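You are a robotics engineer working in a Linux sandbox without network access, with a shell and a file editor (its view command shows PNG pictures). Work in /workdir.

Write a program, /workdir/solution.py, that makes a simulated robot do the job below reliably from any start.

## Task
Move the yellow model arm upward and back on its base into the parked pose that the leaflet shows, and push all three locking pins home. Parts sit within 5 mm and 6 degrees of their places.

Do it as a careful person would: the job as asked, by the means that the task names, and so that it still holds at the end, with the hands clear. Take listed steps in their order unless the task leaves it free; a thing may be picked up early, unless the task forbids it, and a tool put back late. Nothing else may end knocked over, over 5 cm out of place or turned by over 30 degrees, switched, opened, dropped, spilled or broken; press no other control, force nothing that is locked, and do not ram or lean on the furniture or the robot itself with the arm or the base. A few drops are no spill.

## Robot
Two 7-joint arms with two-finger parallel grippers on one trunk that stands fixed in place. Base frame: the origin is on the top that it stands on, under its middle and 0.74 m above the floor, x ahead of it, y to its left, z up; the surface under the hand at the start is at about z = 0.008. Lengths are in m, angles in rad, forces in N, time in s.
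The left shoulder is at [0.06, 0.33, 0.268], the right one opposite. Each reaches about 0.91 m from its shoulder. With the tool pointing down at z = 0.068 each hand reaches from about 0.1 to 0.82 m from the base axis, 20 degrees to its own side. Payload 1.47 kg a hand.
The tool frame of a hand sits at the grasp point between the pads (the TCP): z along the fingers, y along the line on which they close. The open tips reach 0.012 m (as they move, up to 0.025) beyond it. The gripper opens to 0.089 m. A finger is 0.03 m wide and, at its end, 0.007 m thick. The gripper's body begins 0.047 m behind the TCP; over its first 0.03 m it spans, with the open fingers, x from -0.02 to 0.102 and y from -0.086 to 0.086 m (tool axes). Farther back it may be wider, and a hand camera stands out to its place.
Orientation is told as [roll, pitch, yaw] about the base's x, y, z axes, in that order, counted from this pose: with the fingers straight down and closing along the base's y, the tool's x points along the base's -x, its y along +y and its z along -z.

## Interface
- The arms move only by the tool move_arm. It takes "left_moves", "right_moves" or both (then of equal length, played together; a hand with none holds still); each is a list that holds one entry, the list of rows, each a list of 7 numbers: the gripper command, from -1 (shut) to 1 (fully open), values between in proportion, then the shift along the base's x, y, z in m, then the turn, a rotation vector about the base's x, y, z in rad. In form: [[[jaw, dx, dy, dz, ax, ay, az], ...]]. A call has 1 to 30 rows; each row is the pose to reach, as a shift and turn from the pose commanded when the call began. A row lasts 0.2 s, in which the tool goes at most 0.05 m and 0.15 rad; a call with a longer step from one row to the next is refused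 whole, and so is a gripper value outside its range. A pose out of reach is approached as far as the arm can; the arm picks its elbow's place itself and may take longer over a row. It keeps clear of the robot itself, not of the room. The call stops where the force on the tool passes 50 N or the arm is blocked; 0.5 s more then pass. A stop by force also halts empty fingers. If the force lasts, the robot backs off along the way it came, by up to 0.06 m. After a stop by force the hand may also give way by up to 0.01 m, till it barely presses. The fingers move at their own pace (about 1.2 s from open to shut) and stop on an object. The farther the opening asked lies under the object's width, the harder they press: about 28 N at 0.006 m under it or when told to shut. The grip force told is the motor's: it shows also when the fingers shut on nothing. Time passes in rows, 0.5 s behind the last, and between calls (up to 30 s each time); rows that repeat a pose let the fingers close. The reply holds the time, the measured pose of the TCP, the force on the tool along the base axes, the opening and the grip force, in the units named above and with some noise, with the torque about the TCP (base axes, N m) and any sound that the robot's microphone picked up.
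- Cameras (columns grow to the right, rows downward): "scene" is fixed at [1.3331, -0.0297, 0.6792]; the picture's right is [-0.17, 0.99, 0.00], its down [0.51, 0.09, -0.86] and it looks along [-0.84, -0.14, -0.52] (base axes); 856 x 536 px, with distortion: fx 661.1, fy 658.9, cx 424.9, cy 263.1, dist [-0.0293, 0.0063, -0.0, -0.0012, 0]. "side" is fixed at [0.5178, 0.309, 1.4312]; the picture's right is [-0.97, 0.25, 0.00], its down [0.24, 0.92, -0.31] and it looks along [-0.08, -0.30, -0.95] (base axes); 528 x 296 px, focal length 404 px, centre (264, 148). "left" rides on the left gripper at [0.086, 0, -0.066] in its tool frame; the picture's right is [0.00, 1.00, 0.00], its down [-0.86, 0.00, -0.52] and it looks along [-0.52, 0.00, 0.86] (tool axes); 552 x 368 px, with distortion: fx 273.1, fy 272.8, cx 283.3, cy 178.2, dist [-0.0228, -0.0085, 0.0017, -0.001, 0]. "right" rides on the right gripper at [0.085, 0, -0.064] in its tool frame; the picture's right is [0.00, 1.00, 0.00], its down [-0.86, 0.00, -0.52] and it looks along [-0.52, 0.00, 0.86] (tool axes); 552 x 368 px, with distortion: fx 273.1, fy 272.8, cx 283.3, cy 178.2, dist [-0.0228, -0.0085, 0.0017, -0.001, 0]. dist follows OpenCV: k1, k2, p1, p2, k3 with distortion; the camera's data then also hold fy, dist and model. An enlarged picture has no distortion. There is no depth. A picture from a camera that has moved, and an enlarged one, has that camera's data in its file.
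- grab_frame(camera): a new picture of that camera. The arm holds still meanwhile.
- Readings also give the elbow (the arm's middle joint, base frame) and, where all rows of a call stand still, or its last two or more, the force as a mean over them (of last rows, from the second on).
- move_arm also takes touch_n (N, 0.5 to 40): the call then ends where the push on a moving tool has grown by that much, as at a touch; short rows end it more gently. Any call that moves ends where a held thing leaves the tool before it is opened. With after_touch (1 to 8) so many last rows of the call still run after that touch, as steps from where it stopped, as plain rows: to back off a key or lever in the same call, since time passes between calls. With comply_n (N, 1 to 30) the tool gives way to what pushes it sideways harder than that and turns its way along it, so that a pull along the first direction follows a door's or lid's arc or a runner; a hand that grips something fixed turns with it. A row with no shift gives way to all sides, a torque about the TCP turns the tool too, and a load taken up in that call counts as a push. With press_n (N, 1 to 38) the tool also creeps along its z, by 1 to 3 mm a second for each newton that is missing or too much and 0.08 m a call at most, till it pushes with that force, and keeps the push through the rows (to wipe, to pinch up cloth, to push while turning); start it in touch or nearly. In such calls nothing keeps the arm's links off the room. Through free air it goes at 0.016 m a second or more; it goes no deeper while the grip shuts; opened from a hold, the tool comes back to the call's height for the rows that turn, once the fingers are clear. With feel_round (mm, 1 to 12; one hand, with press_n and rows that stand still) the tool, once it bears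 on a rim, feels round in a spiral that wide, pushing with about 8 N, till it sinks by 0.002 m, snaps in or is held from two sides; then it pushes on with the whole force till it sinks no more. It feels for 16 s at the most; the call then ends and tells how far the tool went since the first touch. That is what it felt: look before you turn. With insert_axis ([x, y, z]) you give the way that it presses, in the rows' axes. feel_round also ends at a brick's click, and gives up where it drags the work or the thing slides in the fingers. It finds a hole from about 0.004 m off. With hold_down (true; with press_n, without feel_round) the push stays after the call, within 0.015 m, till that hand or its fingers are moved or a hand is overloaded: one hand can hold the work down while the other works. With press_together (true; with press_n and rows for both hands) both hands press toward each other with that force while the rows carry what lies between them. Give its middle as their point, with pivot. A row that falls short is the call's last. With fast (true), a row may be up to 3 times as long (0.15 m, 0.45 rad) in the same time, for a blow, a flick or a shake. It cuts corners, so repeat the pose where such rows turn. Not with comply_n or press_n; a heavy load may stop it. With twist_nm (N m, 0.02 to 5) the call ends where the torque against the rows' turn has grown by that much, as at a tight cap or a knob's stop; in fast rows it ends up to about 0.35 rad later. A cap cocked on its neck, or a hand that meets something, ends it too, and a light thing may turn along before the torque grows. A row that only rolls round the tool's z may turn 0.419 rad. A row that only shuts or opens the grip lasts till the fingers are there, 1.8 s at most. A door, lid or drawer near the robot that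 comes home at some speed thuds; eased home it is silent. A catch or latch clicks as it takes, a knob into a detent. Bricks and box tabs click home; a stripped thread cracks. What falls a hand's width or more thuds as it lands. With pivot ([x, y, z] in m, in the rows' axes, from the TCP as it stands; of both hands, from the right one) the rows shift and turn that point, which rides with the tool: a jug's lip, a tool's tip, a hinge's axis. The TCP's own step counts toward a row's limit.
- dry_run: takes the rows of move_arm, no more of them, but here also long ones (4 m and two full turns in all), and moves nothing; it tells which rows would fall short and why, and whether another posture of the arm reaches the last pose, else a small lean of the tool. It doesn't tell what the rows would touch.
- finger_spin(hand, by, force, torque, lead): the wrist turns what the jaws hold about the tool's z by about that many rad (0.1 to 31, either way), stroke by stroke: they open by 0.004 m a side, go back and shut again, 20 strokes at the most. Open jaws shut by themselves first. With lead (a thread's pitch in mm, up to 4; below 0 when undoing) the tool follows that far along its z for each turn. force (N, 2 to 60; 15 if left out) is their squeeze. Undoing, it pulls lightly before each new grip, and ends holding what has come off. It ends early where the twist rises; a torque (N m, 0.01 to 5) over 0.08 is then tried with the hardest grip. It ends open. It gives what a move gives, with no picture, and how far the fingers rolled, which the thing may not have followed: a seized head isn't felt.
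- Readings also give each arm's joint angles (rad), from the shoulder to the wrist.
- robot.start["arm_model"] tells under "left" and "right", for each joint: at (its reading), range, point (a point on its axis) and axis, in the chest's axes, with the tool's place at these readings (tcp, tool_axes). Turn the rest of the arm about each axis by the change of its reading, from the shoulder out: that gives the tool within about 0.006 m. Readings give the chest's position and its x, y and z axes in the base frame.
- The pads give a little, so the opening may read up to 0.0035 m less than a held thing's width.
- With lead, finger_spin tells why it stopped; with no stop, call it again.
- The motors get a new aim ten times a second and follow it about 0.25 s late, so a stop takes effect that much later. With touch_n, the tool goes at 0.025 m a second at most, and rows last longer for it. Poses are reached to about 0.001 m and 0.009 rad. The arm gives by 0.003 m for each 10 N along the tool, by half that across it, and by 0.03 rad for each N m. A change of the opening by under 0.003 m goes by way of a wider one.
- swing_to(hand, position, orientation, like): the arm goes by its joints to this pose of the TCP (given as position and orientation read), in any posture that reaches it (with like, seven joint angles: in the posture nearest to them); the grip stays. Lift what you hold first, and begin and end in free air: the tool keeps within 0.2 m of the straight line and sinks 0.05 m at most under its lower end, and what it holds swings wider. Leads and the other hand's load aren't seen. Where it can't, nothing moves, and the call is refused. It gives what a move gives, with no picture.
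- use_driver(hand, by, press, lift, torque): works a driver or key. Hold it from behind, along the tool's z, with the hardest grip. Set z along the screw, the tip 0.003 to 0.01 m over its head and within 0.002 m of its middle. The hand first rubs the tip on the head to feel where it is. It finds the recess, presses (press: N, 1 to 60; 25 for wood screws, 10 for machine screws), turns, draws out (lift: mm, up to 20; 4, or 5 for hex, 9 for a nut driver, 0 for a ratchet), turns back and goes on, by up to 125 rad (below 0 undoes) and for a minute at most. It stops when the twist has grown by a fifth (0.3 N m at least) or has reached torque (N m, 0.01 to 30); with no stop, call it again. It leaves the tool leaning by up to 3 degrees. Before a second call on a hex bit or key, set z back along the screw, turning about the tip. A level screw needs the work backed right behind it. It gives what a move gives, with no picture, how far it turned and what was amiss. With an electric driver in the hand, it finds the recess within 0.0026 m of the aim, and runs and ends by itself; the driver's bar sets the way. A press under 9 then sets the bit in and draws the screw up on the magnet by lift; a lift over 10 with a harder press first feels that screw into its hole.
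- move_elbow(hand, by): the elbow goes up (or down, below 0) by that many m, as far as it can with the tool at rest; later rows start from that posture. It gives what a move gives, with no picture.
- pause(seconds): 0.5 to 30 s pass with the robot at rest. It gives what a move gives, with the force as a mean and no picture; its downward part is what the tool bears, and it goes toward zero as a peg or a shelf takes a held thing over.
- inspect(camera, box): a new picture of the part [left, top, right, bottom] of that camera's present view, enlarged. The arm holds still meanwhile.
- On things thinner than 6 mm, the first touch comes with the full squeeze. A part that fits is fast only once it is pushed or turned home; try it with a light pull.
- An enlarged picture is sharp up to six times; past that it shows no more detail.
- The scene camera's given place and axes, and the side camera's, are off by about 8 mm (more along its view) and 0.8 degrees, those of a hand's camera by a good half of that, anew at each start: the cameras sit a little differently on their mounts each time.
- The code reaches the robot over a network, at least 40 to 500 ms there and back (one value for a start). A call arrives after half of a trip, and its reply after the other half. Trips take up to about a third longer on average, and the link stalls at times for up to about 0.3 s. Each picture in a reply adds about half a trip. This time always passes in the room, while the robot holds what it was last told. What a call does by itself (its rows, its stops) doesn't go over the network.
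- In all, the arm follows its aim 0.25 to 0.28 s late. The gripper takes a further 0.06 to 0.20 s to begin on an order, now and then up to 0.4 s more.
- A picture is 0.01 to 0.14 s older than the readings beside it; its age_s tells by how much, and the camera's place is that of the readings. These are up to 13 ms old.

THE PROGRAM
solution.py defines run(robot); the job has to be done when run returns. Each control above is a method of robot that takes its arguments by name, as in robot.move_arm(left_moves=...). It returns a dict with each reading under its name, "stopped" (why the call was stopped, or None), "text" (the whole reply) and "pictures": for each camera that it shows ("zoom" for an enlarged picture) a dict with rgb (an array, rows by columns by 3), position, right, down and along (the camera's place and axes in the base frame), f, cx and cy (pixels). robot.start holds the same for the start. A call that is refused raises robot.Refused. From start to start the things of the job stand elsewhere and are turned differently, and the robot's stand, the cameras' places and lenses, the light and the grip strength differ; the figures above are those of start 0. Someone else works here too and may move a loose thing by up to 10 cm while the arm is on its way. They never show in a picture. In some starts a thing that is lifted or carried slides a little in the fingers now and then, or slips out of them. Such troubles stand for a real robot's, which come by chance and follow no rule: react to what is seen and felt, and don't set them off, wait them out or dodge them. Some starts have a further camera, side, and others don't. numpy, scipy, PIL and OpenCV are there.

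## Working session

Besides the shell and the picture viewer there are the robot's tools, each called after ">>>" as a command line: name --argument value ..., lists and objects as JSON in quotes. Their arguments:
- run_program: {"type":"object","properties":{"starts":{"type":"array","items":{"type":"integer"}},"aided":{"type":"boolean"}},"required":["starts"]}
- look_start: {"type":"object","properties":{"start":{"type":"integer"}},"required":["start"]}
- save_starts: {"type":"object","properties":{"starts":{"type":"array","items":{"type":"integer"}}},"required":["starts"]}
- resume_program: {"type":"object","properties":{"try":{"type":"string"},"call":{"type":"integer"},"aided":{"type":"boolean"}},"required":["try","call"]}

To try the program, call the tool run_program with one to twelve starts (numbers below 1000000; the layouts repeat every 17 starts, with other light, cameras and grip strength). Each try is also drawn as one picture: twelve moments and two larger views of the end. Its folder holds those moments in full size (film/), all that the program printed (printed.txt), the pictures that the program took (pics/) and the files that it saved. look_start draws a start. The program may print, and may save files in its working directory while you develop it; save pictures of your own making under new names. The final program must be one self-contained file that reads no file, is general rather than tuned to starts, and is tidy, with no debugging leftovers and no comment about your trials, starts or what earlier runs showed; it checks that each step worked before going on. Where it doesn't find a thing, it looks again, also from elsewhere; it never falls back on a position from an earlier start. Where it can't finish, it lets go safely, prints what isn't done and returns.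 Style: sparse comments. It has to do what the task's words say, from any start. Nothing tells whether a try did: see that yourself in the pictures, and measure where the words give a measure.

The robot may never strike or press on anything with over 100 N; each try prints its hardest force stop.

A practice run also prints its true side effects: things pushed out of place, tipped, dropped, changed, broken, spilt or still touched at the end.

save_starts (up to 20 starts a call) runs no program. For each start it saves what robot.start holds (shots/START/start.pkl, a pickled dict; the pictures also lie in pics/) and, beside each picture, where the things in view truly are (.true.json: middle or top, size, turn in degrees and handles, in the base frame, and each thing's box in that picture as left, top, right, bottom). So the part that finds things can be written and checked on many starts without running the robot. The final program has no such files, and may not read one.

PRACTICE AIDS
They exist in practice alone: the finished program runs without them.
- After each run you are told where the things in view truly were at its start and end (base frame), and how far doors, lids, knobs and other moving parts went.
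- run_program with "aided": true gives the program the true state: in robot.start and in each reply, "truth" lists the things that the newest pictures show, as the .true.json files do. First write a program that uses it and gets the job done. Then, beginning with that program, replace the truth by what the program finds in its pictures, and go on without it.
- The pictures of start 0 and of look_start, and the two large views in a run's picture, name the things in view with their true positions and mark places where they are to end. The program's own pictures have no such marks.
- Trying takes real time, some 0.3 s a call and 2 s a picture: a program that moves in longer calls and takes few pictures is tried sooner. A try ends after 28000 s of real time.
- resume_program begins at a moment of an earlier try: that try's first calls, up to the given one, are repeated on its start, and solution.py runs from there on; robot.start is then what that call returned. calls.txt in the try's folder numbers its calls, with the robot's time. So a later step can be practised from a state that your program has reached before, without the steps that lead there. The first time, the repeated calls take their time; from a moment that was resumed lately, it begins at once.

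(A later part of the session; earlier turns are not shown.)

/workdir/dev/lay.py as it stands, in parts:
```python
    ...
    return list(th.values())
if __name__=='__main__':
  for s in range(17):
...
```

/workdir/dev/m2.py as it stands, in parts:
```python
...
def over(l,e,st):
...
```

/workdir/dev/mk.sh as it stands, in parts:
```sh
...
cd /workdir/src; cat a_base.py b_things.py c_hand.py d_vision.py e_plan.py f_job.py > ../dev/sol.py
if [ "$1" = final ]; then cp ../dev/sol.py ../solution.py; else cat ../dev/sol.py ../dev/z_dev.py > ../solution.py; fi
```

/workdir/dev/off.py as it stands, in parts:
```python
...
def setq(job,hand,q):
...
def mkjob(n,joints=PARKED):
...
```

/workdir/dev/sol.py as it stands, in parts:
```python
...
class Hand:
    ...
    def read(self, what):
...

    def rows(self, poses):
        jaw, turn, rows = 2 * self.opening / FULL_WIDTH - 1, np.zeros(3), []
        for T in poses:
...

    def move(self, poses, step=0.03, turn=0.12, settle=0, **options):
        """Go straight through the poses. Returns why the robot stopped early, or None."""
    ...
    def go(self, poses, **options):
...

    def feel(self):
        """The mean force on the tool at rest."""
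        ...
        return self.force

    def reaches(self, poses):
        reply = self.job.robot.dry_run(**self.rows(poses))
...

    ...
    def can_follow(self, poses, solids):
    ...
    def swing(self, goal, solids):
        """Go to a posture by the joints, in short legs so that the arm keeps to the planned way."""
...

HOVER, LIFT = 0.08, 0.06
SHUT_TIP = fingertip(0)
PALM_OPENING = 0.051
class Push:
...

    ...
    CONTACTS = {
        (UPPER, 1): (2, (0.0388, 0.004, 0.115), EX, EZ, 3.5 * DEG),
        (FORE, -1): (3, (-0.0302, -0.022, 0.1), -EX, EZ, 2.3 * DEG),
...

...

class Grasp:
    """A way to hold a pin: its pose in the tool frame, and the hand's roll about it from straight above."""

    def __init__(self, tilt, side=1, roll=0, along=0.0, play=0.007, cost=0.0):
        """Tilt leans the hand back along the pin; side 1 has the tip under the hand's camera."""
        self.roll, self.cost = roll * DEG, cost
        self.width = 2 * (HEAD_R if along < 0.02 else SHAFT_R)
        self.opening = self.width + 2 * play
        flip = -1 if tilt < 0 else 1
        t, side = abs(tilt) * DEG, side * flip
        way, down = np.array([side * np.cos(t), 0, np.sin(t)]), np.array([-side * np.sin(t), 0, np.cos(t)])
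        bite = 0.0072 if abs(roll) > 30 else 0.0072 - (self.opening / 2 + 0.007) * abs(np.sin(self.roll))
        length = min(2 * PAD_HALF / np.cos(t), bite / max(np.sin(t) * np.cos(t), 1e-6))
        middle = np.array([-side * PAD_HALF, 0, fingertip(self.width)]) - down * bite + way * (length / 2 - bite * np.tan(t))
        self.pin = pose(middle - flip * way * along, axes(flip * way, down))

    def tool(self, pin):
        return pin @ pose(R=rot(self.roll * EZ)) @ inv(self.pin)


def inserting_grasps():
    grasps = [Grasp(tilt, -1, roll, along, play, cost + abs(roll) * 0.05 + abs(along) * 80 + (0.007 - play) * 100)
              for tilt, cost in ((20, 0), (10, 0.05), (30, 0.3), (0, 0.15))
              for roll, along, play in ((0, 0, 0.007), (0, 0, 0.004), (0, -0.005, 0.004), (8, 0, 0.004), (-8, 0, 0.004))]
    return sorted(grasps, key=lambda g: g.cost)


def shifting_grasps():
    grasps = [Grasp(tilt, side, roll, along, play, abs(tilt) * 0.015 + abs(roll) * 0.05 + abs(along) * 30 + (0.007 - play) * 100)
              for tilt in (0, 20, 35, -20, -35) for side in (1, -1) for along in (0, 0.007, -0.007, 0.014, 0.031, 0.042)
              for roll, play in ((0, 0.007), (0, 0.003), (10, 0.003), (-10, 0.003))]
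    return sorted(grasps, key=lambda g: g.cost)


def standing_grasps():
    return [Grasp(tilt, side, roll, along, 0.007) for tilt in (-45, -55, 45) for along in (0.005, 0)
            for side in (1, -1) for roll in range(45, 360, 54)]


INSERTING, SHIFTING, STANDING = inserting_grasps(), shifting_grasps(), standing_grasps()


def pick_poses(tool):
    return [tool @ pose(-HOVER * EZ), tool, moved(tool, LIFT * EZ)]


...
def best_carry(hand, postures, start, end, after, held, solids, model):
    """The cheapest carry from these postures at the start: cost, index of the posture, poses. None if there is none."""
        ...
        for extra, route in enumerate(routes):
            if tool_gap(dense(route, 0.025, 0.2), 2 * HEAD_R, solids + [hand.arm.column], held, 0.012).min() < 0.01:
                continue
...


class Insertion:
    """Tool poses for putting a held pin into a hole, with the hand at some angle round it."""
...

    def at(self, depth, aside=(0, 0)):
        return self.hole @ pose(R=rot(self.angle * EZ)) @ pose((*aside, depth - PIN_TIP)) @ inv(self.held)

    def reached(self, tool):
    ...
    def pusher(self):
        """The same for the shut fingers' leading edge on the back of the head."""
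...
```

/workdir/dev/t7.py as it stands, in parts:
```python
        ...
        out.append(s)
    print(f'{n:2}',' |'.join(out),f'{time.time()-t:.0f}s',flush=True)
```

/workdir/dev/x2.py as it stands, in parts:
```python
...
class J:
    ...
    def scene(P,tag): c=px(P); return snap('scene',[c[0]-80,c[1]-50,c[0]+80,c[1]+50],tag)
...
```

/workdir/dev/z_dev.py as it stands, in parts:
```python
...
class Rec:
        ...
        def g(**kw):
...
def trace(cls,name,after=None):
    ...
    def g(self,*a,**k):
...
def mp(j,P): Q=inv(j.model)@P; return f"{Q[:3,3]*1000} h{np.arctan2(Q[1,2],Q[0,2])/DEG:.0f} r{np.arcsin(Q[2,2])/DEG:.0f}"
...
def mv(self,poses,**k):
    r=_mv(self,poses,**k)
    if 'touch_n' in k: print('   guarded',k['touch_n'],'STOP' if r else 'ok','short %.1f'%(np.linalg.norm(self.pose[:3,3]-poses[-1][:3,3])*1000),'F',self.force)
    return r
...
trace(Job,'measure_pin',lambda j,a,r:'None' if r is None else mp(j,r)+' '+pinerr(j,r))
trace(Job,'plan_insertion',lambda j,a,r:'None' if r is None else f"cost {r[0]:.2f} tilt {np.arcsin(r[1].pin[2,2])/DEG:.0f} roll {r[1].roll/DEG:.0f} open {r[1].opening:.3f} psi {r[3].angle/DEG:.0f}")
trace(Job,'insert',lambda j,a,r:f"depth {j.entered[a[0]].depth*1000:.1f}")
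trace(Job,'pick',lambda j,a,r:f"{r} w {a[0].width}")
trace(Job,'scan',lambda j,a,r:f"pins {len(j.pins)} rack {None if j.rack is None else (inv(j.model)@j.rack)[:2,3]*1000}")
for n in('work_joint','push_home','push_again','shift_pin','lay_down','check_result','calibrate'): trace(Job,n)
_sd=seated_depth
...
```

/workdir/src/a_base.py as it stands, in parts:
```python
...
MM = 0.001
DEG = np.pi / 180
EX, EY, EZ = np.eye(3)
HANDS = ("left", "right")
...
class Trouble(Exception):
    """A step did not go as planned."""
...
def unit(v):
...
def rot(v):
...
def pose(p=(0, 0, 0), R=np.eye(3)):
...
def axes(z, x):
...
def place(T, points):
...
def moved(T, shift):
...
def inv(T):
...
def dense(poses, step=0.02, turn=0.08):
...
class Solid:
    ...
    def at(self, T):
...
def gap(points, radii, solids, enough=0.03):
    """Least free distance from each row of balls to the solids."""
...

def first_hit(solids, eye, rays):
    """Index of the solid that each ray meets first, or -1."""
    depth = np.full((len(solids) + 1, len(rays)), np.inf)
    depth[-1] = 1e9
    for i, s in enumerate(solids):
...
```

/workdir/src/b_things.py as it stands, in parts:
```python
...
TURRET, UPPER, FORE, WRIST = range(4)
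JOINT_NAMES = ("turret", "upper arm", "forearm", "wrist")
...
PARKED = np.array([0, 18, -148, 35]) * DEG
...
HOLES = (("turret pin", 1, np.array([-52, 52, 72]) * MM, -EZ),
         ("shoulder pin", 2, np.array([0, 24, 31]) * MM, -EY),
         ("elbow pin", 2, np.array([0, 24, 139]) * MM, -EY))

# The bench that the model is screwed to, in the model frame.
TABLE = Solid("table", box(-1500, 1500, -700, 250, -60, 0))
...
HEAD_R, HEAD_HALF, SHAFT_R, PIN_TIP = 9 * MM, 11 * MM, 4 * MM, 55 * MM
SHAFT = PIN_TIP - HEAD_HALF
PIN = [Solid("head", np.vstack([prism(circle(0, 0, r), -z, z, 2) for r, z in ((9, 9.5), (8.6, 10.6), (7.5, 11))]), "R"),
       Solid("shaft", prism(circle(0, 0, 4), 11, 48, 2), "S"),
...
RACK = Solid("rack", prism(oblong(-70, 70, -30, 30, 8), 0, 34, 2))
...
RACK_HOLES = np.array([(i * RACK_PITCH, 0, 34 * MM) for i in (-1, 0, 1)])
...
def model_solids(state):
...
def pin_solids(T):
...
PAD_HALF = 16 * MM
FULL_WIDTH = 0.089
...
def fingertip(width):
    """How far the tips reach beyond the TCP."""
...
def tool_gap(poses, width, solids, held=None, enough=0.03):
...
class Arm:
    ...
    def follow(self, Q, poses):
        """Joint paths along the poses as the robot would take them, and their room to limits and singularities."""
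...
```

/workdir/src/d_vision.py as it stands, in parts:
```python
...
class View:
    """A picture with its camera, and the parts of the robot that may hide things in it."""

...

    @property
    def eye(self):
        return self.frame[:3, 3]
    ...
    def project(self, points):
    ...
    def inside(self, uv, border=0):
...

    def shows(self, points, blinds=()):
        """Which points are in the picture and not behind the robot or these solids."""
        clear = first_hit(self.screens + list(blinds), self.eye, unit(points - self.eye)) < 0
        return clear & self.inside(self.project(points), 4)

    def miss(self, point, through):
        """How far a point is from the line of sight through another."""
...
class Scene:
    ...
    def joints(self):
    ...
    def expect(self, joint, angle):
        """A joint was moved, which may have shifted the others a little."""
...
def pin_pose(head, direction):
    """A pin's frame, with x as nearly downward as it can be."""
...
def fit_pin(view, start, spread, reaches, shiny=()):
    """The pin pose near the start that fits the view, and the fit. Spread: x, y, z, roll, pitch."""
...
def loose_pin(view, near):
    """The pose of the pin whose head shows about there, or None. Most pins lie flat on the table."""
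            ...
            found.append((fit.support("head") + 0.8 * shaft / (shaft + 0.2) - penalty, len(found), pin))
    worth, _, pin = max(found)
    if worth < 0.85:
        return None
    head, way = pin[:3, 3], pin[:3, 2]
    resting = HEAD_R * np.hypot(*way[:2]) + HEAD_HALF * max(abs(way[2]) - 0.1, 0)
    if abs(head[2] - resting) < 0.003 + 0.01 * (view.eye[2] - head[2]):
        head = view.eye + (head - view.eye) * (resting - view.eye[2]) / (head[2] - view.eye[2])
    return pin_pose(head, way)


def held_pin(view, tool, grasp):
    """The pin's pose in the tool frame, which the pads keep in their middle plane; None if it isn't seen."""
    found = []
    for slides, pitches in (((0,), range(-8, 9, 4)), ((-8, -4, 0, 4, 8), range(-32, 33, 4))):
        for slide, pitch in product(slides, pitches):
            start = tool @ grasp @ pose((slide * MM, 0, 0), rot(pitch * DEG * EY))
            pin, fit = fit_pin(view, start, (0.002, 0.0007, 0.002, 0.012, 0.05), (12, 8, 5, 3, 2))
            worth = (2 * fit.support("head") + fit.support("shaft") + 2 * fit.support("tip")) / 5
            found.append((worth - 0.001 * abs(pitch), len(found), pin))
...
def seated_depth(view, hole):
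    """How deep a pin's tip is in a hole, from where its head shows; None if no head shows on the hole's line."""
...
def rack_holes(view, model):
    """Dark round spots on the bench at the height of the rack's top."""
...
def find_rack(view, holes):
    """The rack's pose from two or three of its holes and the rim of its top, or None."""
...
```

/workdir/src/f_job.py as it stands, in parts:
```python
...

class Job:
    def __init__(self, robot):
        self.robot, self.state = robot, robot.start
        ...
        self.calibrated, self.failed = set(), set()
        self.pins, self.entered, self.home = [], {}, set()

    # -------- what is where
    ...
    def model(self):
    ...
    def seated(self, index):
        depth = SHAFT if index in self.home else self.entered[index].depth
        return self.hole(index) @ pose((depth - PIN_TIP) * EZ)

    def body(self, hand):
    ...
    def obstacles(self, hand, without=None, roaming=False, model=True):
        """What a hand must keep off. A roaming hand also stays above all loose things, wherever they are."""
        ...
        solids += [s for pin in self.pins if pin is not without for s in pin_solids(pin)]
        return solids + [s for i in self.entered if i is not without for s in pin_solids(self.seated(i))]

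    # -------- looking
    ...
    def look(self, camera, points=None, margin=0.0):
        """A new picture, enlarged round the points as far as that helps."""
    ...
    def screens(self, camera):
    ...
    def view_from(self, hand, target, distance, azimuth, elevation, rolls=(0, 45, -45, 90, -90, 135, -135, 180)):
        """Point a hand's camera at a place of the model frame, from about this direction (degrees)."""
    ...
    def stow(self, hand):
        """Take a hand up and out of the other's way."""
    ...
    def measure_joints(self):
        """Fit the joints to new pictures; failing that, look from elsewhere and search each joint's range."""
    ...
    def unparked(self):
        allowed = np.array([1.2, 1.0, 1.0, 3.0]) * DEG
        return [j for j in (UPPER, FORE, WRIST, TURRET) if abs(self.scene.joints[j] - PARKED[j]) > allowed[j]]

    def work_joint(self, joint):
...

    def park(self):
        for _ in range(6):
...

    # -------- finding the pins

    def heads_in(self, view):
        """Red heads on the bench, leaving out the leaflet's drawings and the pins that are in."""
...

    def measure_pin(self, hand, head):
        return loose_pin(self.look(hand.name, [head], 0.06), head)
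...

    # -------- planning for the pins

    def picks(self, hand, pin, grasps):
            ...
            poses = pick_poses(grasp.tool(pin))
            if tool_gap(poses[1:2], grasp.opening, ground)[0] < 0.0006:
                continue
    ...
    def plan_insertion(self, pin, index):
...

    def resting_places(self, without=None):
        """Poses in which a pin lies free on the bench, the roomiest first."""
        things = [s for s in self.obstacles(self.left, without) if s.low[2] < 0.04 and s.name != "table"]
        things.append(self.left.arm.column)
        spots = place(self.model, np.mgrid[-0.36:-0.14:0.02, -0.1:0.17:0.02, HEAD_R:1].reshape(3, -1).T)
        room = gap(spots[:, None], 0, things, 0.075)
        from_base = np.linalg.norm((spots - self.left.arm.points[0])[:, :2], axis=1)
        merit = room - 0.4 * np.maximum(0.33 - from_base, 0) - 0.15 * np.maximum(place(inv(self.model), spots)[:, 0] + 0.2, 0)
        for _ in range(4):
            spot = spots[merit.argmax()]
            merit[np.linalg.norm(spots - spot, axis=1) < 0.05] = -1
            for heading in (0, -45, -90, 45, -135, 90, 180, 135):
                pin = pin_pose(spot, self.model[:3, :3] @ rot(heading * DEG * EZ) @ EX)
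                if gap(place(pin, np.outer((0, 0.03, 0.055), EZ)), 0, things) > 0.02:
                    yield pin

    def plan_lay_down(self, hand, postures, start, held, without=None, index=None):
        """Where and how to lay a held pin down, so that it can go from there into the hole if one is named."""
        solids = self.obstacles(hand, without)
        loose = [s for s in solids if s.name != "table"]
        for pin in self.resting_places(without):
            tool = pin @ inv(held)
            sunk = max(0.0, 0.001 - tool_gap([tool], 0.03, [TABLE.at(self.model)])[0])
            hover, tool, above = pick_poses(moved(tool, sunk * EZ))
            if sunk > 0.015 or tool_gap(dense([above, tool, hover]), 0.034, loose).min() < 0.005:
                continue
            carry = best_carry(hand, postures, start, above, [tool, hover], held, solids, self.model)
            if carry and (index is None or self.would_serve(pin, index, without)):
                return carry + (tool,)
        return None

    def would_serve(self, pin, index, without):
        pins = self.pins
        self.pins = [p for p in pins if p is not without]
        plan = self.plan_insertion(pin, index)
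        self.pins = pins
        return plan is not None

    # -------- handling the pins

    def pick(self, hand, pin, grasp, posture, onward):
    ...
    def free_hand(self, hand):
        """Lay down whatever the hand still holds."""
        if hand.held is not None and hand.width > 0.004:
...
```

View /workdir/pics/s.png

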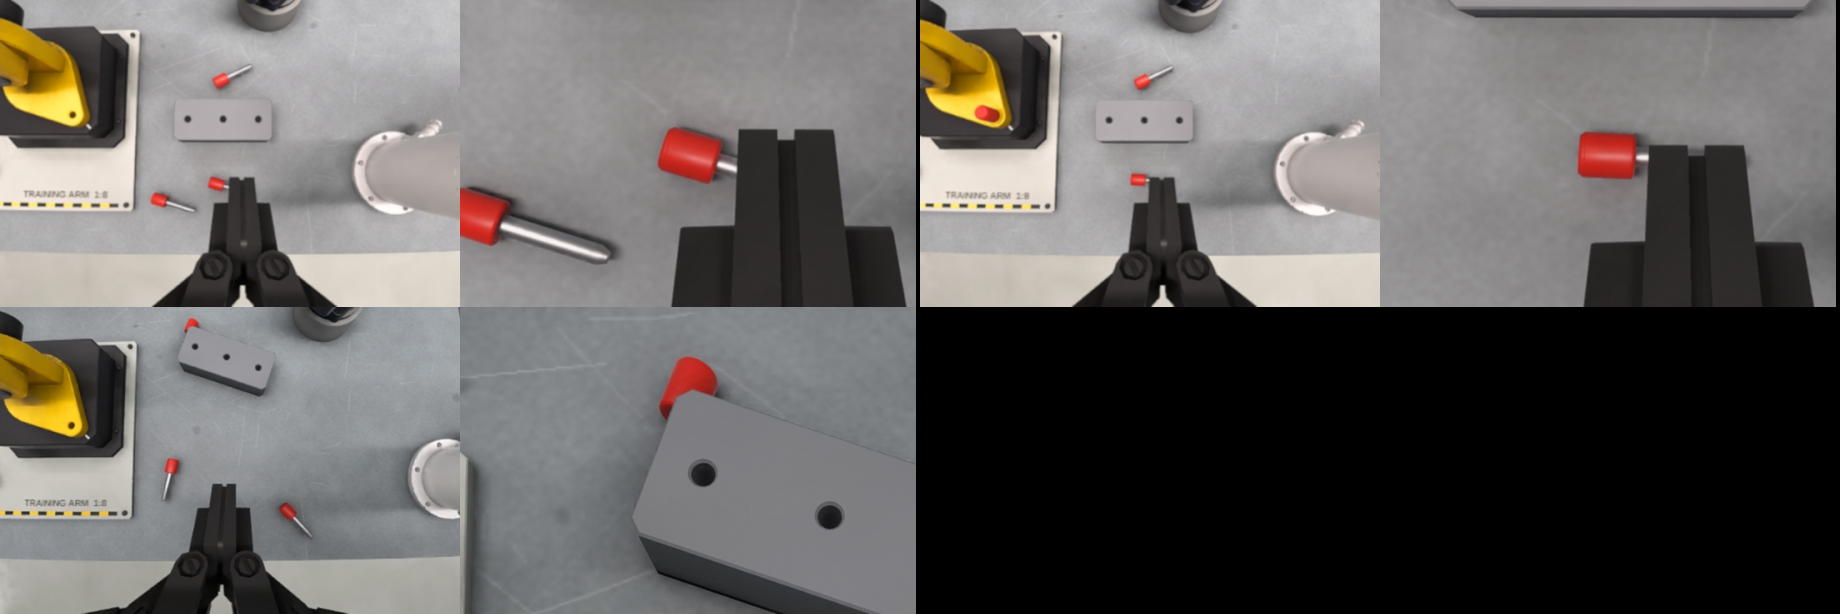

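```bash
cd /workdir; python3 - <<'EOF'
p='src/e_plan.py'; s=open(p).read()
s=s.replace("EX, EZ, 3.5 * DEG)","EX, EZ, 3 * DEG)")
a=s.index("class Grasp:"); b=s.index("def pick_poses(")
s=s[:a]+'''class Grasp:
    """A way to hold a pin: its pose in the tool frame, and the hand's roll about it from straight above.

    Tilt leans the hand back from the tip, and side 1 has the tip under the hand's camera.
    With ends, the pads take the pin by its two ends, the tip on that side.
    """

    def __init__(self, tilt, side=-1, roll=0, along=0.0, play=0.007, ends=0, cost=0.0):
        self.roll = roll * DEG
        self.cost = cost + abs(roll) * 0.05 + abs(along) * 40 + (0.007 - play) * 100
        self.width = PIN_LENGTH if ends else 2 * (HEAD_R if along < 0.02 else SHAFT_R)
        self.opening = self.width + 2 * play
        flip = -1 if tilt < 0 else 1
        t, side = abs(tilt) * DEG, side * flip
        way, down = np.array([side * np.cos(t), 0, np.sin(t)]), np.array([-side * np.sin(t), 0, np.cos(t)])
        bite = BITE if abs(roll) > 30 else BITE - (self.opening / 2 + 0.007) * abs(np.sin(self.roll))
        length = min(2 * PAD_HALF / np.cos(t), bite / max(np.sin(t) * np.cos(t), 1e-6))
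        corner = np.array([-side * PAD_HALF, 0, fingertip(self.width)])
        middle = corner - down * bite + way * (length / 2 - bite * np.tan(t) - flip * along)
        self.pin = pose(middle - ends * EY * SHAFT / 2, axes(ends * EY if ends else flip * way, down))

    def tool(self, pin):
        return pin @ pose(R=rot(self.roll * EZ)) @ inv(self.pin)


def cheapest_first(grasps):
    return sorted(grasps, key=lambda grasp: grasp.cost)


# With the tip away from the camera, it looks along the pin and shows well where the tip is.
INSERTING = cheapest_first(
    Grasp(tilt, -1, roll, along, play, cost=cost) for tilt, cost in ((20, 0), (10, 0.2), (30, 0.3))
    for roll, along, play in ((0, 0, 0.007), (0, 0, 0.004), (0, -0.004, 0.004), (6, 0, 0.004), (-6, 0, 0.004)))
SHIFTING = cheapest_first(
    [Grasp(tilt, side, roll, along, play, cost=abs(tilt) * 0.015)
     for tilt in (0, 20, 35, -20, -35) for side in (1, -1) for along in (0, 0.007, -0.007, 0.014, 0.031, 0.042)
     for roll, play in ((0, 0.007), (0, 0.003), (10, 0.003), (-10, 0.003)) if tilt == 0 or not 0.01 < along < 0.02]
    + [Grasp(tilt, side, 0, along, play, ends, 0.7 + tilt * 0.015)
       for tilt, along in ((0, 0), (0, 0.012), (0, -0.012), (20, 0), (35, 0), (45, 0)) for side in (1, -1)
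       for ends in (1, -1) for play in (0.006, 0.003)])
STANDING = [Grasp(tilt, side, roll, along) for tilt in (-45, -55, 45) for along in (0.005, 0)
            for side in (1, -1) for roll in range(45, 360, 54)]


def held_width(held):
    return PIN_LENGTH if abs(held[1, 2]) > 0.5 else 2 * HEAD_R


'''+s[b:]
s=s.replace("HOVER, LIFT = 0.08, 0.06\n","HOVER, LIFT, BITE = 0.08, 0.06, 0.0072\n")
s=s.replace("tool_gap(dense(route, 0.025, 0.2), 2 * HEAD_R, solids + [hand.arm.column], held, 0.012).min() < 0.01:",
 "tool_gap(dense(route, 0.025, 0.2), held_width(held), solids + [hand.arm.column], held, 0.012).min() < 0.008:")
s=s.replace('''    def at(self, depth, aside=(0, 0)):
        return self.hole @ pose(R=rot(self.angle * EZ)) @ pose((*aside, depth - PIN_TIP)) @ inv(self.held)
''','''    def at(self, depth, aside=(0, 0)):
        return self.hole @ pose(R=rot(self.angle * EZ)) @ pose((*aside, depth - PIN_TIP)) @ inv(self.held)
''')
open(p,'w').write(s)
p='src/b_things.py'; s=open(p).read()
s=s.replace("SHAFT = PIN_TIP - HEAD_HALF\n","SHAFT, PIN_LENGTH = PIN_TIP - HEAD_HALF, PIN_TIP + HEAD_HALF\n")
s=s.replace('''("elbow pin", 2, np.array([0, 24, 139]) * MM, -EY))
''','''("elbow pin", 2, np.array([0, 24, 139]) * MM, -EY))
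LOCKED_BY = (TURRET, UPPER, FORE)
''')
open(p,'w').write(s)

p='src/d_vision.py'; s=open(p).read()
a=s.index("    worth, _, pin = max(found)\n    if worth < 0.85"); b=s.index("def held_pin(")
s=s[:a]+'''    worth, _, pin = max(found)
    if worth < 0.85:
        return None
    head, way = pin[:3, 3], pin[:3, 2]
    below = [s.high[2] for s in view.screens if gap(np.r_[head[:2], s.high[2]][None], 0, [s]) < 0.001]
    resting = max([0] + [z for z in below if z < head[2]])
    resting += HEAD_R * np.hypot(*way[:2]) + HEAD_HALF * max(abs(way[2]) - 0.1, 0)
    if abs(head[2] - resting) < 0.003 + 0.01 * (view.eye[2] - head[2]):
        head = view.eye + (head - view.eye) * (resting - view.eye[2]) / (head[2] - view.eye[2])
    return pin_pose(head, way)


'''+s[b:]
s=s.replace('''    for slides, pitches in (((0,), range(-8, 9, 4)), ((-8, -4, 0, 4, 8), range(-32, 33, 4))):
        for slide, pitch in product(slides, pitches):
            start = tool @ grasp @ pose((slide * MM, 0, 0), rot(pitch * DEG * EY))
            pin, fit = fit_pin(view, start, (0.002, 0.0007, 0.002, 0.012, 0.05), (12, 8, 5, 3, 2))
''','''    for slides, pitches, loose in (((0,), range(-8, 9, 4), 0.002), ((-8, -4, 0, 4, 8), range(-32, 33, 4), 0.005)):
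        for slide, pitch in product(slides, pitches):
            start = tool @ grasp @ pose((slide * MM, 0, 0), rot(pitch * DEG * EY))
            pin, fit = fit_pin(view, start, (loose, 0.0007, loose, 0.012, 0.05), (12, 8, 5, 3, 2))
''')
s=s.replace('''    def shows(self, points, blinds=()):
        """Which points are in the picture and not behind the robot or these solids."""
        clear = first_hit(self.screens + list(blinds), self.eye, unit(points - self.eye)) < 0
        return clear & self.inside(self.project(points), 4)
''','''    def shows(self, points):
        """Which points are in the picture and not behind a screen."""
        clear = first_hit(self.screens, self.eye, unit(points - self.eye), np.linalg.norm(points - self.eye, axis=1)) < 0
        return clear & self.inside(self.project(points), 4)
''')
s=s.replace('''    """A picture with its camera, and the parts of the robot that may hide things in it."""''','''    """A picture with its camera, and the screens: solids that may hide things in it."""''')
open(p,'w').write(s)
p='src/a_base.py'; s=open(p).read()
s=s.replace('''def first_hit(solids, eye, rays):
    """Index of the solid that each ray meets first, or -1."""''','''def first_hit(solids, eye, rays, reach=1e9):
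    """Index of the solid that each ray meets first within its reach, or -1."""''').replace("depth[-1] = 1e9","depth[-1] = reach")
open(p,'w').write(s)

p='src/f_job.py'; s=open(p).read()
s=s.replace('''        self.pins, self.entered, self.home = [], {}, set()
''','''        self.pins, self.glimpsed = [], []
        self.tried, self.entered, self.home = {}, {}, set()
''')
s=s.replace('''        depth = SHAFT if index in self.home else self.entered[index].depth
        return self.hole(index) @ pose((depth - PIN_TIP) * EZ)
''','''        return self.hole(index) @ pose((self.entered[index] - PIN_TIP) * EZ)
''')
s=s.replace('''        return solids + [s for i in self.entered if i is not without for s in pin_solids(self.seated(i))]
''','''        return solids + [s for index in self.entered for s in pin_solids(self.seated(index))]
''')
s=s.replace('''        allowed = np.array([1.2, 1.0, 1.0, 3.0]) * DEG
        return [j for j in (UPPER, FORE, WRIST, TURRET) if abs(self.scene.joints[j] - PARKED[j]) > allowed[j]]
''','''        """The joints that are out of place, in the leaflet's order. One that has its pin in is in place."""
        off = np.abs(self.scene.joints - PARKED) > np.array([1.2, 1.0, 1.0, 3.0]) * DEG
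        return [j for j in (UPPER, FORE, WRIST, TURRET) if off[j] and j not in [LOCKED_BY[i] for i in self.entered]]
''')
a=s.index("    def park(self):"); b=s.index("    # -------- finding the pins")
s=s[:a]+'''    def park(self, joint):
        try:
            self.work_joint(joint)
        finally:
            self.measure_joints()

'''+s[b:]
a=s.index("    def measure_pin("); b=s.index("    # -------- planning for the pins")
s=s[:a]+'''    def measure_pin(self, hand, head, blinds):
        view = self.look(hand.name, [head], 0.06)
        view.screens += blinds
        return loose_pin(view, head)

    def scan(self, hand, target=None):
        """Bring the pins and the rack up to date from where the hand is; the target pin is measured afresh."""
        view, blinds = self.look(hand.name), model_solids(self.scene.x)
        view.screens += blinds
        holes = rack_holes(view, self.model)
        rack = find_rack(view, holes)
        if rack is None and self.rack is not None:
            spots = place(self.rack, RACK_HOLES)
            gone = all(np.linalg.norm(hole - spot) > 0.005 for hole in holes for spot in spots)
            rack = None if gone and view.shows(spots).sum() > 1 else self.rack
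        self.rack = rack
        if rack is not None:
            blinds.append(RACK.at(rack))
            view.screens.append(blinds[-1])
        heads, unseen, seen = self.heads_in(view), [], []
        for pin in self.pins:
            if pin is not target and any(view.miss(pin[:3, 3], head) < 0.004 for head in heads):
                seen.append(pin)
            elif pin is not target and not view.shows(pin[:3, 3] + np.vstack([np.eye(3), -EX, -EY]) * HEAD_R).all():
                unseen.append(pin)
        for head in heads:
            if not any(view.miss(pin[:3, 3], head) < 0.013 for pin in seen + unseen):
                pin = self.measure_pin(hand, head, blinds)
                self.glimpsed += [head] if pin is None else []
                seen += [] if pin is None else [pin]
        self.pins = seen + unseen[:max(len(HOLES) - len(self.entered) - len(seen), 0)]

    def survey(self):
        """Look over the bench until the rack and all loose pins are known."""
        def unknown(heads):
            for head in heads:
                if not any(np.linalg.norm(pin[:3, 3] - head) < 0.02 for pin in self.pins):
                    yield place(inv(self.model), head)

        def places():
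            yield (-0.26, 0.09, 0)
            yield from unknown(self.glimpsed[:3])
            for camera in self.lenses:
                yield from unknown([] if camera in HANDS else self.heads_in(self.look(camera))[:4])
            for target in ((-0.2, -0.12, 0), (-0.36, 0.16, 0), (0.05, 0.14, 0), (-0.42, -0.05, 0), (-0.08, -0.16, 0)):
                self.glimpsed = []
                yield target
                yield from unknown(self.glimpsed[:3])

        self.glimpsed = []
        for target in places():
            try:
                self.view_from(self.left, target, 0.36, 90, 85, (0, 90, -90, 180, 45, -45, 135, -135))
            except Trouble:
                continue
            self.scan(self.left)
            if self.rack is not None and len(self.pins) + len(self.entered) >= len(HOLES):
                return

'''+s[b:]
s=s.replace("if tool_gap(poses[1:2], grasp.opening, ground)[0] < 0.0006:","if min(tool_gap(poses[1:2], width, ground)[0] for width in (grasp.opening, grasp.width)) < 0.0006:")
a=s.index("    def resting_places(")
s=s[:a]+'''    def resting_places(self, without=None):
        """Poses in which a pin lies free on the bench and handy for the left hand, the roomiest first."""
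        things = [s for s in self.obstacles(self.left, without) if s.low[2] < 0.04 and s.name != "table"]
        things.append(self.left.arm.column)
        grid = np.mgrid[-0.36:-0.14:0.02, -0.1:0.19:0.02, HEAD_R:1].reshape(3, -1).T
        spots = place(self.model, grid)
        from_base = np.linalg.norm((spots - self.left.arm.points[0])[:, :2], axis=1)
        merit = (gap(spots[:, None], 0, things, 0.075) - 0.4 * np.maximum(0.33 - from_base, 0)
                 - 0.15 * np.maximum(grid[:, 0] + 0.2, 0) - 0.1 * np.abs(grid[:, 1] - 0.13))
        for _ in range(5):
            spot = spots[merit.argmax()]
            merit[np.linalg.norm(spots - spot, axis=1) < 0.05] = -1
            for heading in (-135, 180, -90, 135, 90, -45, 45, 0):
                pin = pin_pose(spot, self.model[:3, :3] @ rot(heading * DEG * EZ) @ EX)
                if gap(place(pin, np.outer((0, 0.03, 0.055), EZ)), 0, things) > 0.02:
                    yield pin

    def plan_lay_down(self, hand, postures, start, held, places, without=None):
        """How to lay a held pin down in the first of the places that the hand gets to: posture, carry, last pose."""
        solids, width = self.obstacles(hand, without), held_width(held)
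        loose = [s for s in solids if s.name != "table"]
        for pin in places:
            tool = pin @ inv(held)
            sunk = max(0.0, 0.001 - tool_gap([tool], width, [TABLE.at(self.model)])[0])
            hover, tool, above = pick_poses(moved(tool, sunk * EZ))
            if sunk > 0.015 or tool_gap(dense([above, tool, hover]), width + 0.014, loose).min() < 0.005:
                continue
            carry = best_carry(hand, postures, start, above, [tool, hover], held, solids, self.model)
            if carry:
                return *carry[1:], tool
        return None

    def handy_places(self, index, without):
        """Resting places from which a pin can go straight into this hole, the easiest first."""
        pins, places = self.pins, []
        self.pins = [pin for pin in pins if pin is not without]
        for pin in self.resting_places():
            plan = self.plan_insertion(pin, index)
            places += [(plan[0], len(places), pin)] if plan else []
            if sum(cost < 2.5 for cost, _, _ in places) >= 5:
                break
        self.pins = pins
        return [pin for _, _, pin in sorted(places)]

    # -------- handling the pins

    def pick(self, hand, pin, grasp, posture, onward):
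        """Pick a pin up after a last look; False if it, or something near it, is no longer as planned."""
        attempt, rack = (hand, grasp, *np.round(pin[:2, 3] / 0.02)), self.rack
        self.failed.add(attempt)
        hand.grip(grasp.opening)
        hand.swing(posture, self.obstacles(hand, roaming=True))
        hand.go(pick_poses(grasp.tool(pin))[:1], settle=1)
        self.scan(hand, pin)
        seen = min(self.pins, key=lambda p: np.linalg.norm(p[:3, 3] - pin[:3, 3]), default=None)
        if seen is None:
            return False
        if (np.linalg.norm(seen[:3, 3] - pin[:3, 3]) > 0.008 or seen[:3, 2] @ pin[:3, 2] < 0.97
                or rack is not None and (self.rack is None or np.linalg.norm((self.rack - rack)[:3, 3]) > 0.005)):
            return False
        heading = np.arctan2(*seen[1::-1, 2]) - np.arctan2(*pin[1::-1, 2]) if abs(pin[2, 2]) < 0.7 else 0
        tool = grasp.tool(pose(seen[:3, 3], rot(heading * EZ) @ pin[:3, :3]))
        tool = moved(tool, EZ * max(0.0, 0.0012 - tool_gap([tool], grasp.width, [TABLE.at(self.model)])[0]))
        poses, solids = pick_poses(tool), self.obstacles(hand, without=seen)
        if (tool_gap(dense(poses[:2], 0.01), grasp.opening, solids).min() < 0
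                or not hand.can_follow(poses + onward, solids) or not hand.reaches(poses + onward)):
            return False
        self.pins = [p for p in self.pins if p is not seen]
        try:
            hand.go([tool @ pose(-0.05 * EZ)], step=0.015)
            hand.move([tool @ pose(-0.012 * EZ)], step=0.005, touch_n=5) or hand.move([tool], step=0.002, touch_n=5)
            if np.linalg.norm(hand.pose[:3, 3] - tool[:3, 3]) > 0.003:
                raise Trouble("the fingers met something on the way down to a pin")
            hand.grip(0)
            if abs(hand.width - grasp.width) > 0.003:
                raise Trouble("the fingers did not close on the pin")
        except Trouble:
            hand.grip(grasp.opening)
            hand.move(poses[:1], step=0.015)
            raise
        self.failed.discard(attempt)
        hand.held = grasp.pin
        hand.go(poses[2:], step=0.015)
        return True

    def lay_down(self, hand, route, tool):
        hand.go(route, step=0.02)
        hand.move([moved(tool, 0.012 * EZ)], step=0.005, touch_n=4) or hand.move(
            [moved(tool, -0.001 * EZ)], step=0.002, touch_n=3)
        if hand.pose[2, 3] > tool[2, 3] + 0.03:
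            hand.move(route[-1:], step=0.01)
            raise Trouble("something is in the way of laying the pin down")
        hand.held = None
        hand.grip(hand.width + 0.012)
        hand.go([hand.aim @ pose(-HOVER * EZ)], step=0.015)

    def free_hand(self, hand):
        """Lay down whatever the hand still holds, after a look at the bench from where it is."""
        if hand.held is None or hand.width < 0.004:
            hand.held = None
            return
        for rise in (0, 0.04):
            places = list(self.resting_places())
            plan = self.plan_lay_down(hand, hand.joints[None], moved(hand.aim, rise * EZ), hand.held,
                                      places[self.setbacks % 3 * 8:] + places)
            if plan:
                return self.lay_down(hand, *plan[1:])
        raise Trouble("there is no place to lay the pin down")

    def shift_pin(self, index):
        """Move some pin to where it can be picked for its hole, with whichever hand gets at one; False if none does."""
        for hand in self.hands:
            if hand is self.right:
                self.stow(self.left)
            for pin in self.pins:
                places = None
                for grasp, poses, options in self.picks(hand, pin, SHIFTING if abs(pin[2, 2]) < 0.6 else STANDING):
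                    places = self.handy_places(index, pin) if places is None else places
                    lifted = np.array([last for _, _, last in options])
                    plan = self.plan_lay_down(hand, lifted, poses[2], grasp.pin, places, pin)
                    if plan:
                        k, route, tool = plan
                        self.calibrate(hand)
                        if self.pick(hand, pin, grasp, options[k][1], route):
                            self.lay_down(hand, route, tool)
                        return True
        return False

    def measure_held(self, hand, grasp):
        pin = hand.pose @ hand.held
        view = self.look(hand.name, place(pin, [-HEAD_HALF * EZ, PIN_TIP * EZ]), 0.016)
        held = held_pin(view, hand.pose, grasp) if abs(hand.width - 2 * HEAD_R) < 0.003 else None
        if held is None:
            raise Trouble("the pin does not sit in the fingers as it should")
        hand.held = held

    def insert(self, index, planned):
        """Put the held pin into its hole as far as the fingers allow, and let go only if it is in."""
        hand, out, insertion = self.left, -planned.hole[:3, 2], planned
        self.tried[index] = planned
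        try:
            for aside in np.array([(0, 0), (0, 0), (3, 0), (-3, 0), (0, 2.5), (0, -2.5), (6, 0), (-6, 0)]) * MM:
                self.measure_held(hand, planned.held)
                insertion = Insertion(planned.hole, planned.angle, hand.held)
                poses, solids = [insertion.at(d, aside) for d in (-0.008, insertion.depth)], self.obstacles(hand)
                if insertion.depth < 0.018 or insertion.gap(solids) < 0.0005 or not hand.can_follow(poses, solids):
                    raise Trouble("the pin has slid too far in the fingers")
                hand.go(poses[:1], step=0.01, settle=1)
                if hand.move(poses[1:], step=0.002, touch_n=5) and insertion.reached(hand.pose) > 0.005:
                    hand.move(poses[1:], step=0.0015, touch_n=10)
                depth = insertion.reached(hand.pose)
                if depth > min(insertion.depth - 0.003, 0.02) and abs(hand.width - 2 * HEAD_R) < 0.003:
                    break
                hand.go([moved(hand.pose, out * (depth + 0.02))], step=0.006, settle=1)
            else:
                raise Trouble(f"the {HOLES[index][0]} does not find its hole")
        except Trouble:
            hand.move([moved(hand.pose, out * (insertion.reached(hand.pose) + 0.04))], step=0.01)
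            self.unsure = True
            raise
        hand.held, self.tried[index], self.entered[index] = None, insertion, depth
        hand.grip(0.028)
        hand.go([moved(hand.aim, out * (depth + 0.025))], step=0.008)

    def push_home(self, index):
        """Push a pin's head with the shut fingers until it bears on the model."""
        hand, push, depth = self.left, self.tried[index].pusher(), self.entered[index]
        hand.grip(0)
        hand.go([push.at(depth - 0.02), push.at(depth - 0.008)], step=0.008)
        for force in (6, 14):
            touched = hand.move([push.at(SHAFT + 0.012)], step=0.0015, touch_n=force)
            depth = push.reached(hand.pose)
            if depth > SHAFT - 0.002:
                break
        hand.go([push.at(min(depth, SHAFT) - 0.01), push.at(-0.02)], step=0.01)
        self.entered[index] = min(depth, SHAFT)
        if not touched or not SHAFT - 0.002 < depth < SHAFT + 0.004:
            self.unsure = True
            raise Trouble(f"the {HOLES[index][0]} was not felt to go home")
        self.home.add(index)

    def push_again(self, index):
        hand, insertion = self.left, self.tried[index]
        insertion.hole = self.hole(index)
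        poses = [insertion.pusher().at(depth) for depth in (-0.02, SHAFT)]
        options = hand.options(poses, self.obstacles(hand))
        if not options:
            raise Trouble(f"the hand can't get at the {HOLES[index][0]}")
        hand.grip(0)
        hand.swing(options[0][1], self.obstacles(hand, roaming=True))
        self.push_home(index)

    def bring_pin(self, index):
        """One go at getting a loose pin into this hole, or at least to a better place."""
        self.survey()
        if not self.pins:
            raise Trouble("no loose pin is to be seen")
        plans = [(*plan, pin) for pin in self.pins if (plan := self.plan_insertion(pin, index))]
        if not plans:
            if not self.shift_pin(index):
                self.failed.clear()
                self.pins = []
                raise Trouble("no hand gets at a loose pin")
            return
        _, grasp, posture, insertion, route, pin = min(plans, key=lambda plan: plan[0])
        if self.pick(self.left, pin, grasp, posture, route + [insertion.at(insertion.depth)]):
            self.left.go(route, step=0.02, turn=0.14, settle=1)
            self.insert(index, insertion)
            self.push_home(index)

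    def check_model(self):
        """Look at the model from the pin side: its joints, and where the pins' heads are."""
        self.left.grip(FULL_WIDTH)
        self.scene.expect(WRIST, self.scene.joints[WRIST])
        missing = list(self.tried)
        for azimuth, elevation in ((125, 25), (150, 40)):
            self.view_from(self.left, (-0.02, 0.03, 0.17), 0.34, azimuth, elevation)
            self.measure_joints()
            for index in list(missing):
                hole = self.hole(index)
                depth = seated_depth(self.look("left", [place(hole, -0.02 * EZ)], 0.04), hole)
                if depth is not None:
                    missing.remove(index)
                    self.entered[index] = min(depth, SHAFT)
            if not any(index in self.entered for index in missing):
                break
        self.entered = {index: depth for index, depth in self.entered.items() if index not in missing}
        self.home = {index for index in self.home if self.entered.get(index, 0) > SHAFT - 0.003}
        self.unsure = False

    # -------- the whole

    def undone(self):
        if self.scene is None:
            return ["finding the model arm"]
        return ([f"parking the {JOINT_NAMES[joint]}" for joint in self.unparked()]
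                + [f"pushing the {hole[0]} home" for index, hole in enumerate(HOLES) if index not in self.home])

    def next_step(self):
        """Do what is due; True once everything is done and has been looked over."""
        index = min(set(range(len(HOLES))) - self.home, default=None)
        for hand in self.hands:
            self.free_hand(hand)
        if self.right in self.calibrated:
            self.stow(self.right)
        if self.left not in self.calibrated:
            self.find_model()
        elif self.unsure or not self.undone():
            self.check_model()
            return not self.undone()
        elif self.unparked():
            self.park(self.unparked()[0])
        elif index in self.entered:
            self.push_again(index)
        else:
            self.bring_pin(index)
        return False

    def let_go(self, hand):
        """Put down what the hand holds and take it clear of everything."""
        self.free_hand(hand)
        self.stow(hand)


def run(robot):
    job = Job(robot)
    for _ in range(MOST_STEPS):
        try:
            if job.next_step():
                print("The model arm is parked and its three pins are home.")
                return
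        except (Trouble, robot.Refused) as trouble:
            print(trouble)
            job.setbacks += 1
            if job.setbacks > MOST_SETBACKS:
                break
    for hand in job.hands if job.scene else ():
        try:
            job.let_go(hand)
        except (Trouble, robot.Refused) as trouble:
            print(trouble)
    print("Not done:", ", ".join(job.undone()) or "the last look at the result")
'''
s=s.replace('''        self.tried, self.entered, self.home = {}, {}, set()
''','''        self.tried, self.entered, self.home = {}, {}, set()
        self.unsure, self.setbacks = False, 0
''')
s=s.replace("class Job:\n","MOST_STEPS, MOST_SETBACKS = 45, 16\n\n\nclass Job:\n")
s=s.replace('''"""Lay down whatever the hand still holds, after a look at the bench from where it is."""''','''"""Lay down whatever the hand still holds."""''')
open(p,'w').write(s)
p='src/c_hand.py'; s=open(p).read()
a=s.index("    def feel(self):"); b=s.index("    def reaches(")
s=s[:a]+s[b:]
a=s.index("    @property\n    def force("); b=s.index("    def rows(")
s=s[:a]+s[b:]
open(p,'w').write(s)
p='dev/z_dev.py'; s=open(p).read()
s=s.replace("'F',self.force)","'F',self.read('ft_force'))").replace("j.entered[a[0]].depth*1000","j.entered[a[0]]*1000").replace("'check_result'","'check_model'")
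s=s.replace("""trace(Job,'plan_insertion',""","""_pk=Job.pick
def pk(self,hand,pin,g,q,on):
    print('   grasp',hand.name,mp(self,pin),'tilt %.0f'%(np.arcsin(g.pin[2,2])/DEG),'way',g.pin[:3,2],'roll %.0f'%(g.roll/DEG),'open %.3f cost %.2f'%(g.opening,g.cost),q); return _pk(self,hand,pin,g,q,on)
Job.pick=pk
if 0: trace(Job,'plan_insertion',""")
s=s.replace("""    if 'touch_n' in k: print(""","""    if 'touch_n' in k and (r or np.linalg.norm(self.read('ft_force'))>3): print(""")
s=s.replace("""f"depth {j.entered[a[0]]*1000:.1f}")""","""f"depth {j.entered[a[0]]*1000:.1f} psi {a[1].angle/DEG:.0f}")""")
open(p,'w').write(s)
EOF
dev/mk.sh; cd dev; cat > sim.py <<'EOF'
from off import *
import sol,sys,io,contextlib,traceback
class Fake(R):
    def bind(s,job): s.job=job
    def reply(s): s.job.state['stopped']=None; return s.job.state
    def move_arm(s,**k):
        for h in s.job.hands:
            if h.name+'_moves' in k:
                rows=np.array(k[h.name+'_moves'][0]); P=[pose(h.aim[:3,3]+r[1:4],rot(r[4:])@h.aim[:3,:3]) for r in rows]
                paths,room=h.arm.follow(h.joints[None],P)
                if room[0]<-.02: print('   !! room',room[0])
                setq(s.job,h,paths[0,-1]); w=(rows[-1,0]+1)/2*FULL_WIDTH
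                if w==0 and s.want: w=s.want
                else: s.want=0
                s.job.state[h.name+'_width']=w
        r=s.reply()
        if k.get('touch_n') in(6,14) and s.pushing is not None:
            setq(s.job,s.job.left,s.job.left.arm.follow(s.job.left.joints[None],[s.pushing]*2)[0][0,-1]); r=s.reply(); r['stopped']='touch'
        return r
    def swing_to(s,hand,position,orientation,like): setq(s.job,s.job.hands[HANDS.index(hand)],like); return s.reply()
    def dry_run(s,**k): return {}
class SJ(Job):
    def find_model(s):
        for h in s.hands: h.move([moved(h.aim,.07*EZ)])
        s.stow(s.right); s.calibrated.add(s.left)
    def calibrate(s,h):
        if h not in s.calibrated:
            for az,el,rolls in ((-150, 50, (0, 45, -45, 180)), (170, 45, (90, -90, 135, -135))): s.view_from(h,(0,0,.13),.36,az,el,rolls)
        s.calibrated.add(h)
    def scan(s,h,t=None): s.pins=list(s.true)
    def measure_held(s,h,g): pass
    def check_model(s): s.view_from(s.left,(-.02,.03,.17),.34,125,25); s.unsure=False
    def pick(s,h,pin,g,q,on):
        h.grip(g.opening); gr=h.grip
        def grip(w): s.robot.want=g.width if w==0 else 0; gr(w)
        h.grip=grip
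        try: r=Job.pick(s,h,pin,g,q,on)
        finally: del h.grip
        P=inv(s.model)@pin
        s.notes.append(f"{h.name[0].upper()}({P[0,3]*1000:.0f},{P[1,3]*1000:.0f},{np.arctan2(P[1,2],P[0,2])/DEG:.0f})"+('' if g in INSERTING else f"shift{'E' if g.width>.05 else ''}{g.cost:.1f}")+('' if r else 'NO'))
        if r: s.true=[p for p in s.true if p is not pin]
        return r
    def lay_down(s,h,route,tool):
        P=tool@h.held; Job.lay_down(s,h,route,tool); s.true.append(pin_pose(np.r_[P[:2,3],.009],P[:3,2]*[1,1,0]))
    def push_home(s,i):
        s.robot.pushing=s.tried[i].pusher().at(SHAFT)
        try: Job.push_home(s,i)
        finally: s.robot.pushing=None
def trial(n,seed=None):
    j0=mkjob(n); r=Fake(n); r.want=0; r.pushing=None; job=SJ(r); r.bind(job); job.state=dict(job.state); job.scene=j0.scene; job.rack=j0.rack; job.true=list(j0.pins); job.notes=[]
    if seed is not None:
        rng=np.random.default_rng(seed*100+n); i=rng.integers(3); P=job.true[i]; job.pins=job.true
        things=[s for s in job.obstacles(job.left,without=P) if s.name!='table' and s.low[2]<.03]+[job.left.arm.column,job.right.arm.column]
        for _ in range(100):
            a=rng.uniform(0,7); d=rot(rng.uniform(-.6,.6)*EZ)@(P[:3,2]*[1,1,0]); Q=pin_pose(np.r_[P[:2,3]+rng.uniform(.05,.1)*np.array([np.cos(a),np.sin(a)]),.009],d)
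            if gap(place(Q,np.outer([-.002,.002,.02,.03,.04,.051],EZ)),np.array([.009,.009,.004,.004,.004,.004]),things)>0 and place(inv(job.model),Q[:3,3])[1]<.235: job.true[i]=Q; break
        job.pins=[]
    t=time.time(); ok=False; errs=[]
    for k in range(20):
        try:
            if job.next_step(): ok=True; break
        except Trouble as e:
            errs.append(str(e)); job.setbacks+=1
            if job.setbacks>1: break
    left=[(place(inv(job.model),P[:3,3])[:2]*1000).round().tolist()+[round(np.arctan2(*(inv(job.model)@P)[1::-1,2])/DEG)] for P in job.true]
    print(n,seed,'ok' if ok else f'FAIL {left}',f'{time.time()-t:.0f}s',' '.join(job.notes),errs or '',flush=True)
if __name__=='__main__':
    for a in sys.argv[1:]:
        n,_,seed=a.partition(':'); trial(int(n),int(seed) if seed else None)
EOF
export OMP_NUM_THREADS=1; timeout 550 python3 sim.py 0 1 2 3 4 5 6 7 8 > /tmp/a1 2>&1 & timeout 550 python3 sim.py 9 10 11 12 13 14 15 16 > /tmp/a2 2>&1; wait; cat /tmp/a1 /tmp/a2
```

```text
0 None ok 10s L(-211,153,16) L(-360,6,-135) L(-202,-83,149) 
1 None ok 28s L(-197,116,103) L(-271,-36,178)shiftE1.3 L(-180,160,180) L(-102,-133,180)shiftE0.8 L(-180,160,180) 
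2 None ok 5s L(-145,167,163) L(-228,143,164) L(-235,-15,-153) 
3 None ok 42s L(-216,127,-4)shift0.0 L(-180,160,180) L(-182,-134,-27)shift0.6 L(-180,160,-90) R(-118,22,91)shiftE1.1 L(-180,160,180) 
4 None FAIL [[-253.0, -58.0, 1]] 5s L(-222,188,-137) L(-372,134,-32)shift0.5 L(-180,160,90) ['no hand gets at a loose pin', 'no hand gets at a loose pin']
5 None ok 3s L(-167,104,77) L(-343,173,132) L(-194,-121,70)shift0.3 L(-260,120,-90) 
6 None ok 5s L(-192,-99,67) L(-154,115,167)shift0.0 L(-260,160,-135) L(-322,-62,-33)shiftE1.1 L(-260,160,-135) 
7 None ok 6s L(-210,192,-169) L(-297,180,-15)shift0.0 L(-260,160,-135) L(-143,-61,-111)shift0.3 L(-260,160,-90) 
8 None ok 6s L(-221,159,-168) L(-168,-87,-3)shift0.3 L(-180,160,-90) L(-392,151,-7)shift0.8 L(-180,160,90) 
9 None ok 5s L(-211,233,-87) L(-234,182,-74) L(-345,141,91) 
10 None ok 7s L(-195,153,93) L(-124,118,-52) L(-394,12,-55)shiftE1.1 L(-180,160,135) 
11 None ok 8s L(-149,139,10) L(-338,186,-91) L(-231,-34,155) 
12 None ok 8s L(-354,36,109) L(-212,-135,-132) L(-402,22,-33)shiftE1.1 L(-260,160,-135) 
13 None ok 8s L(-171,-47,-114) L(-285,-64,-167) L(-181,3,-145)shift1.2 L(-260,160,-90) 
14 None ok 9s L(-176,123,148) L(-321,124,30)shift0.3 L(-180,160,180) L(-434,-10,-14)shift1.4 L(-180,160,90) 
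15 None ok 9s L(-141,-20,63)shift0.3 L(-180,160,90) L(-281,270,-113) L(-349,46,-132) 
16 None ok 4s L(-185,128,2) L(-295,151,87) L(-206,-55,34)shift0.0 L(-260,160,-90) 
```

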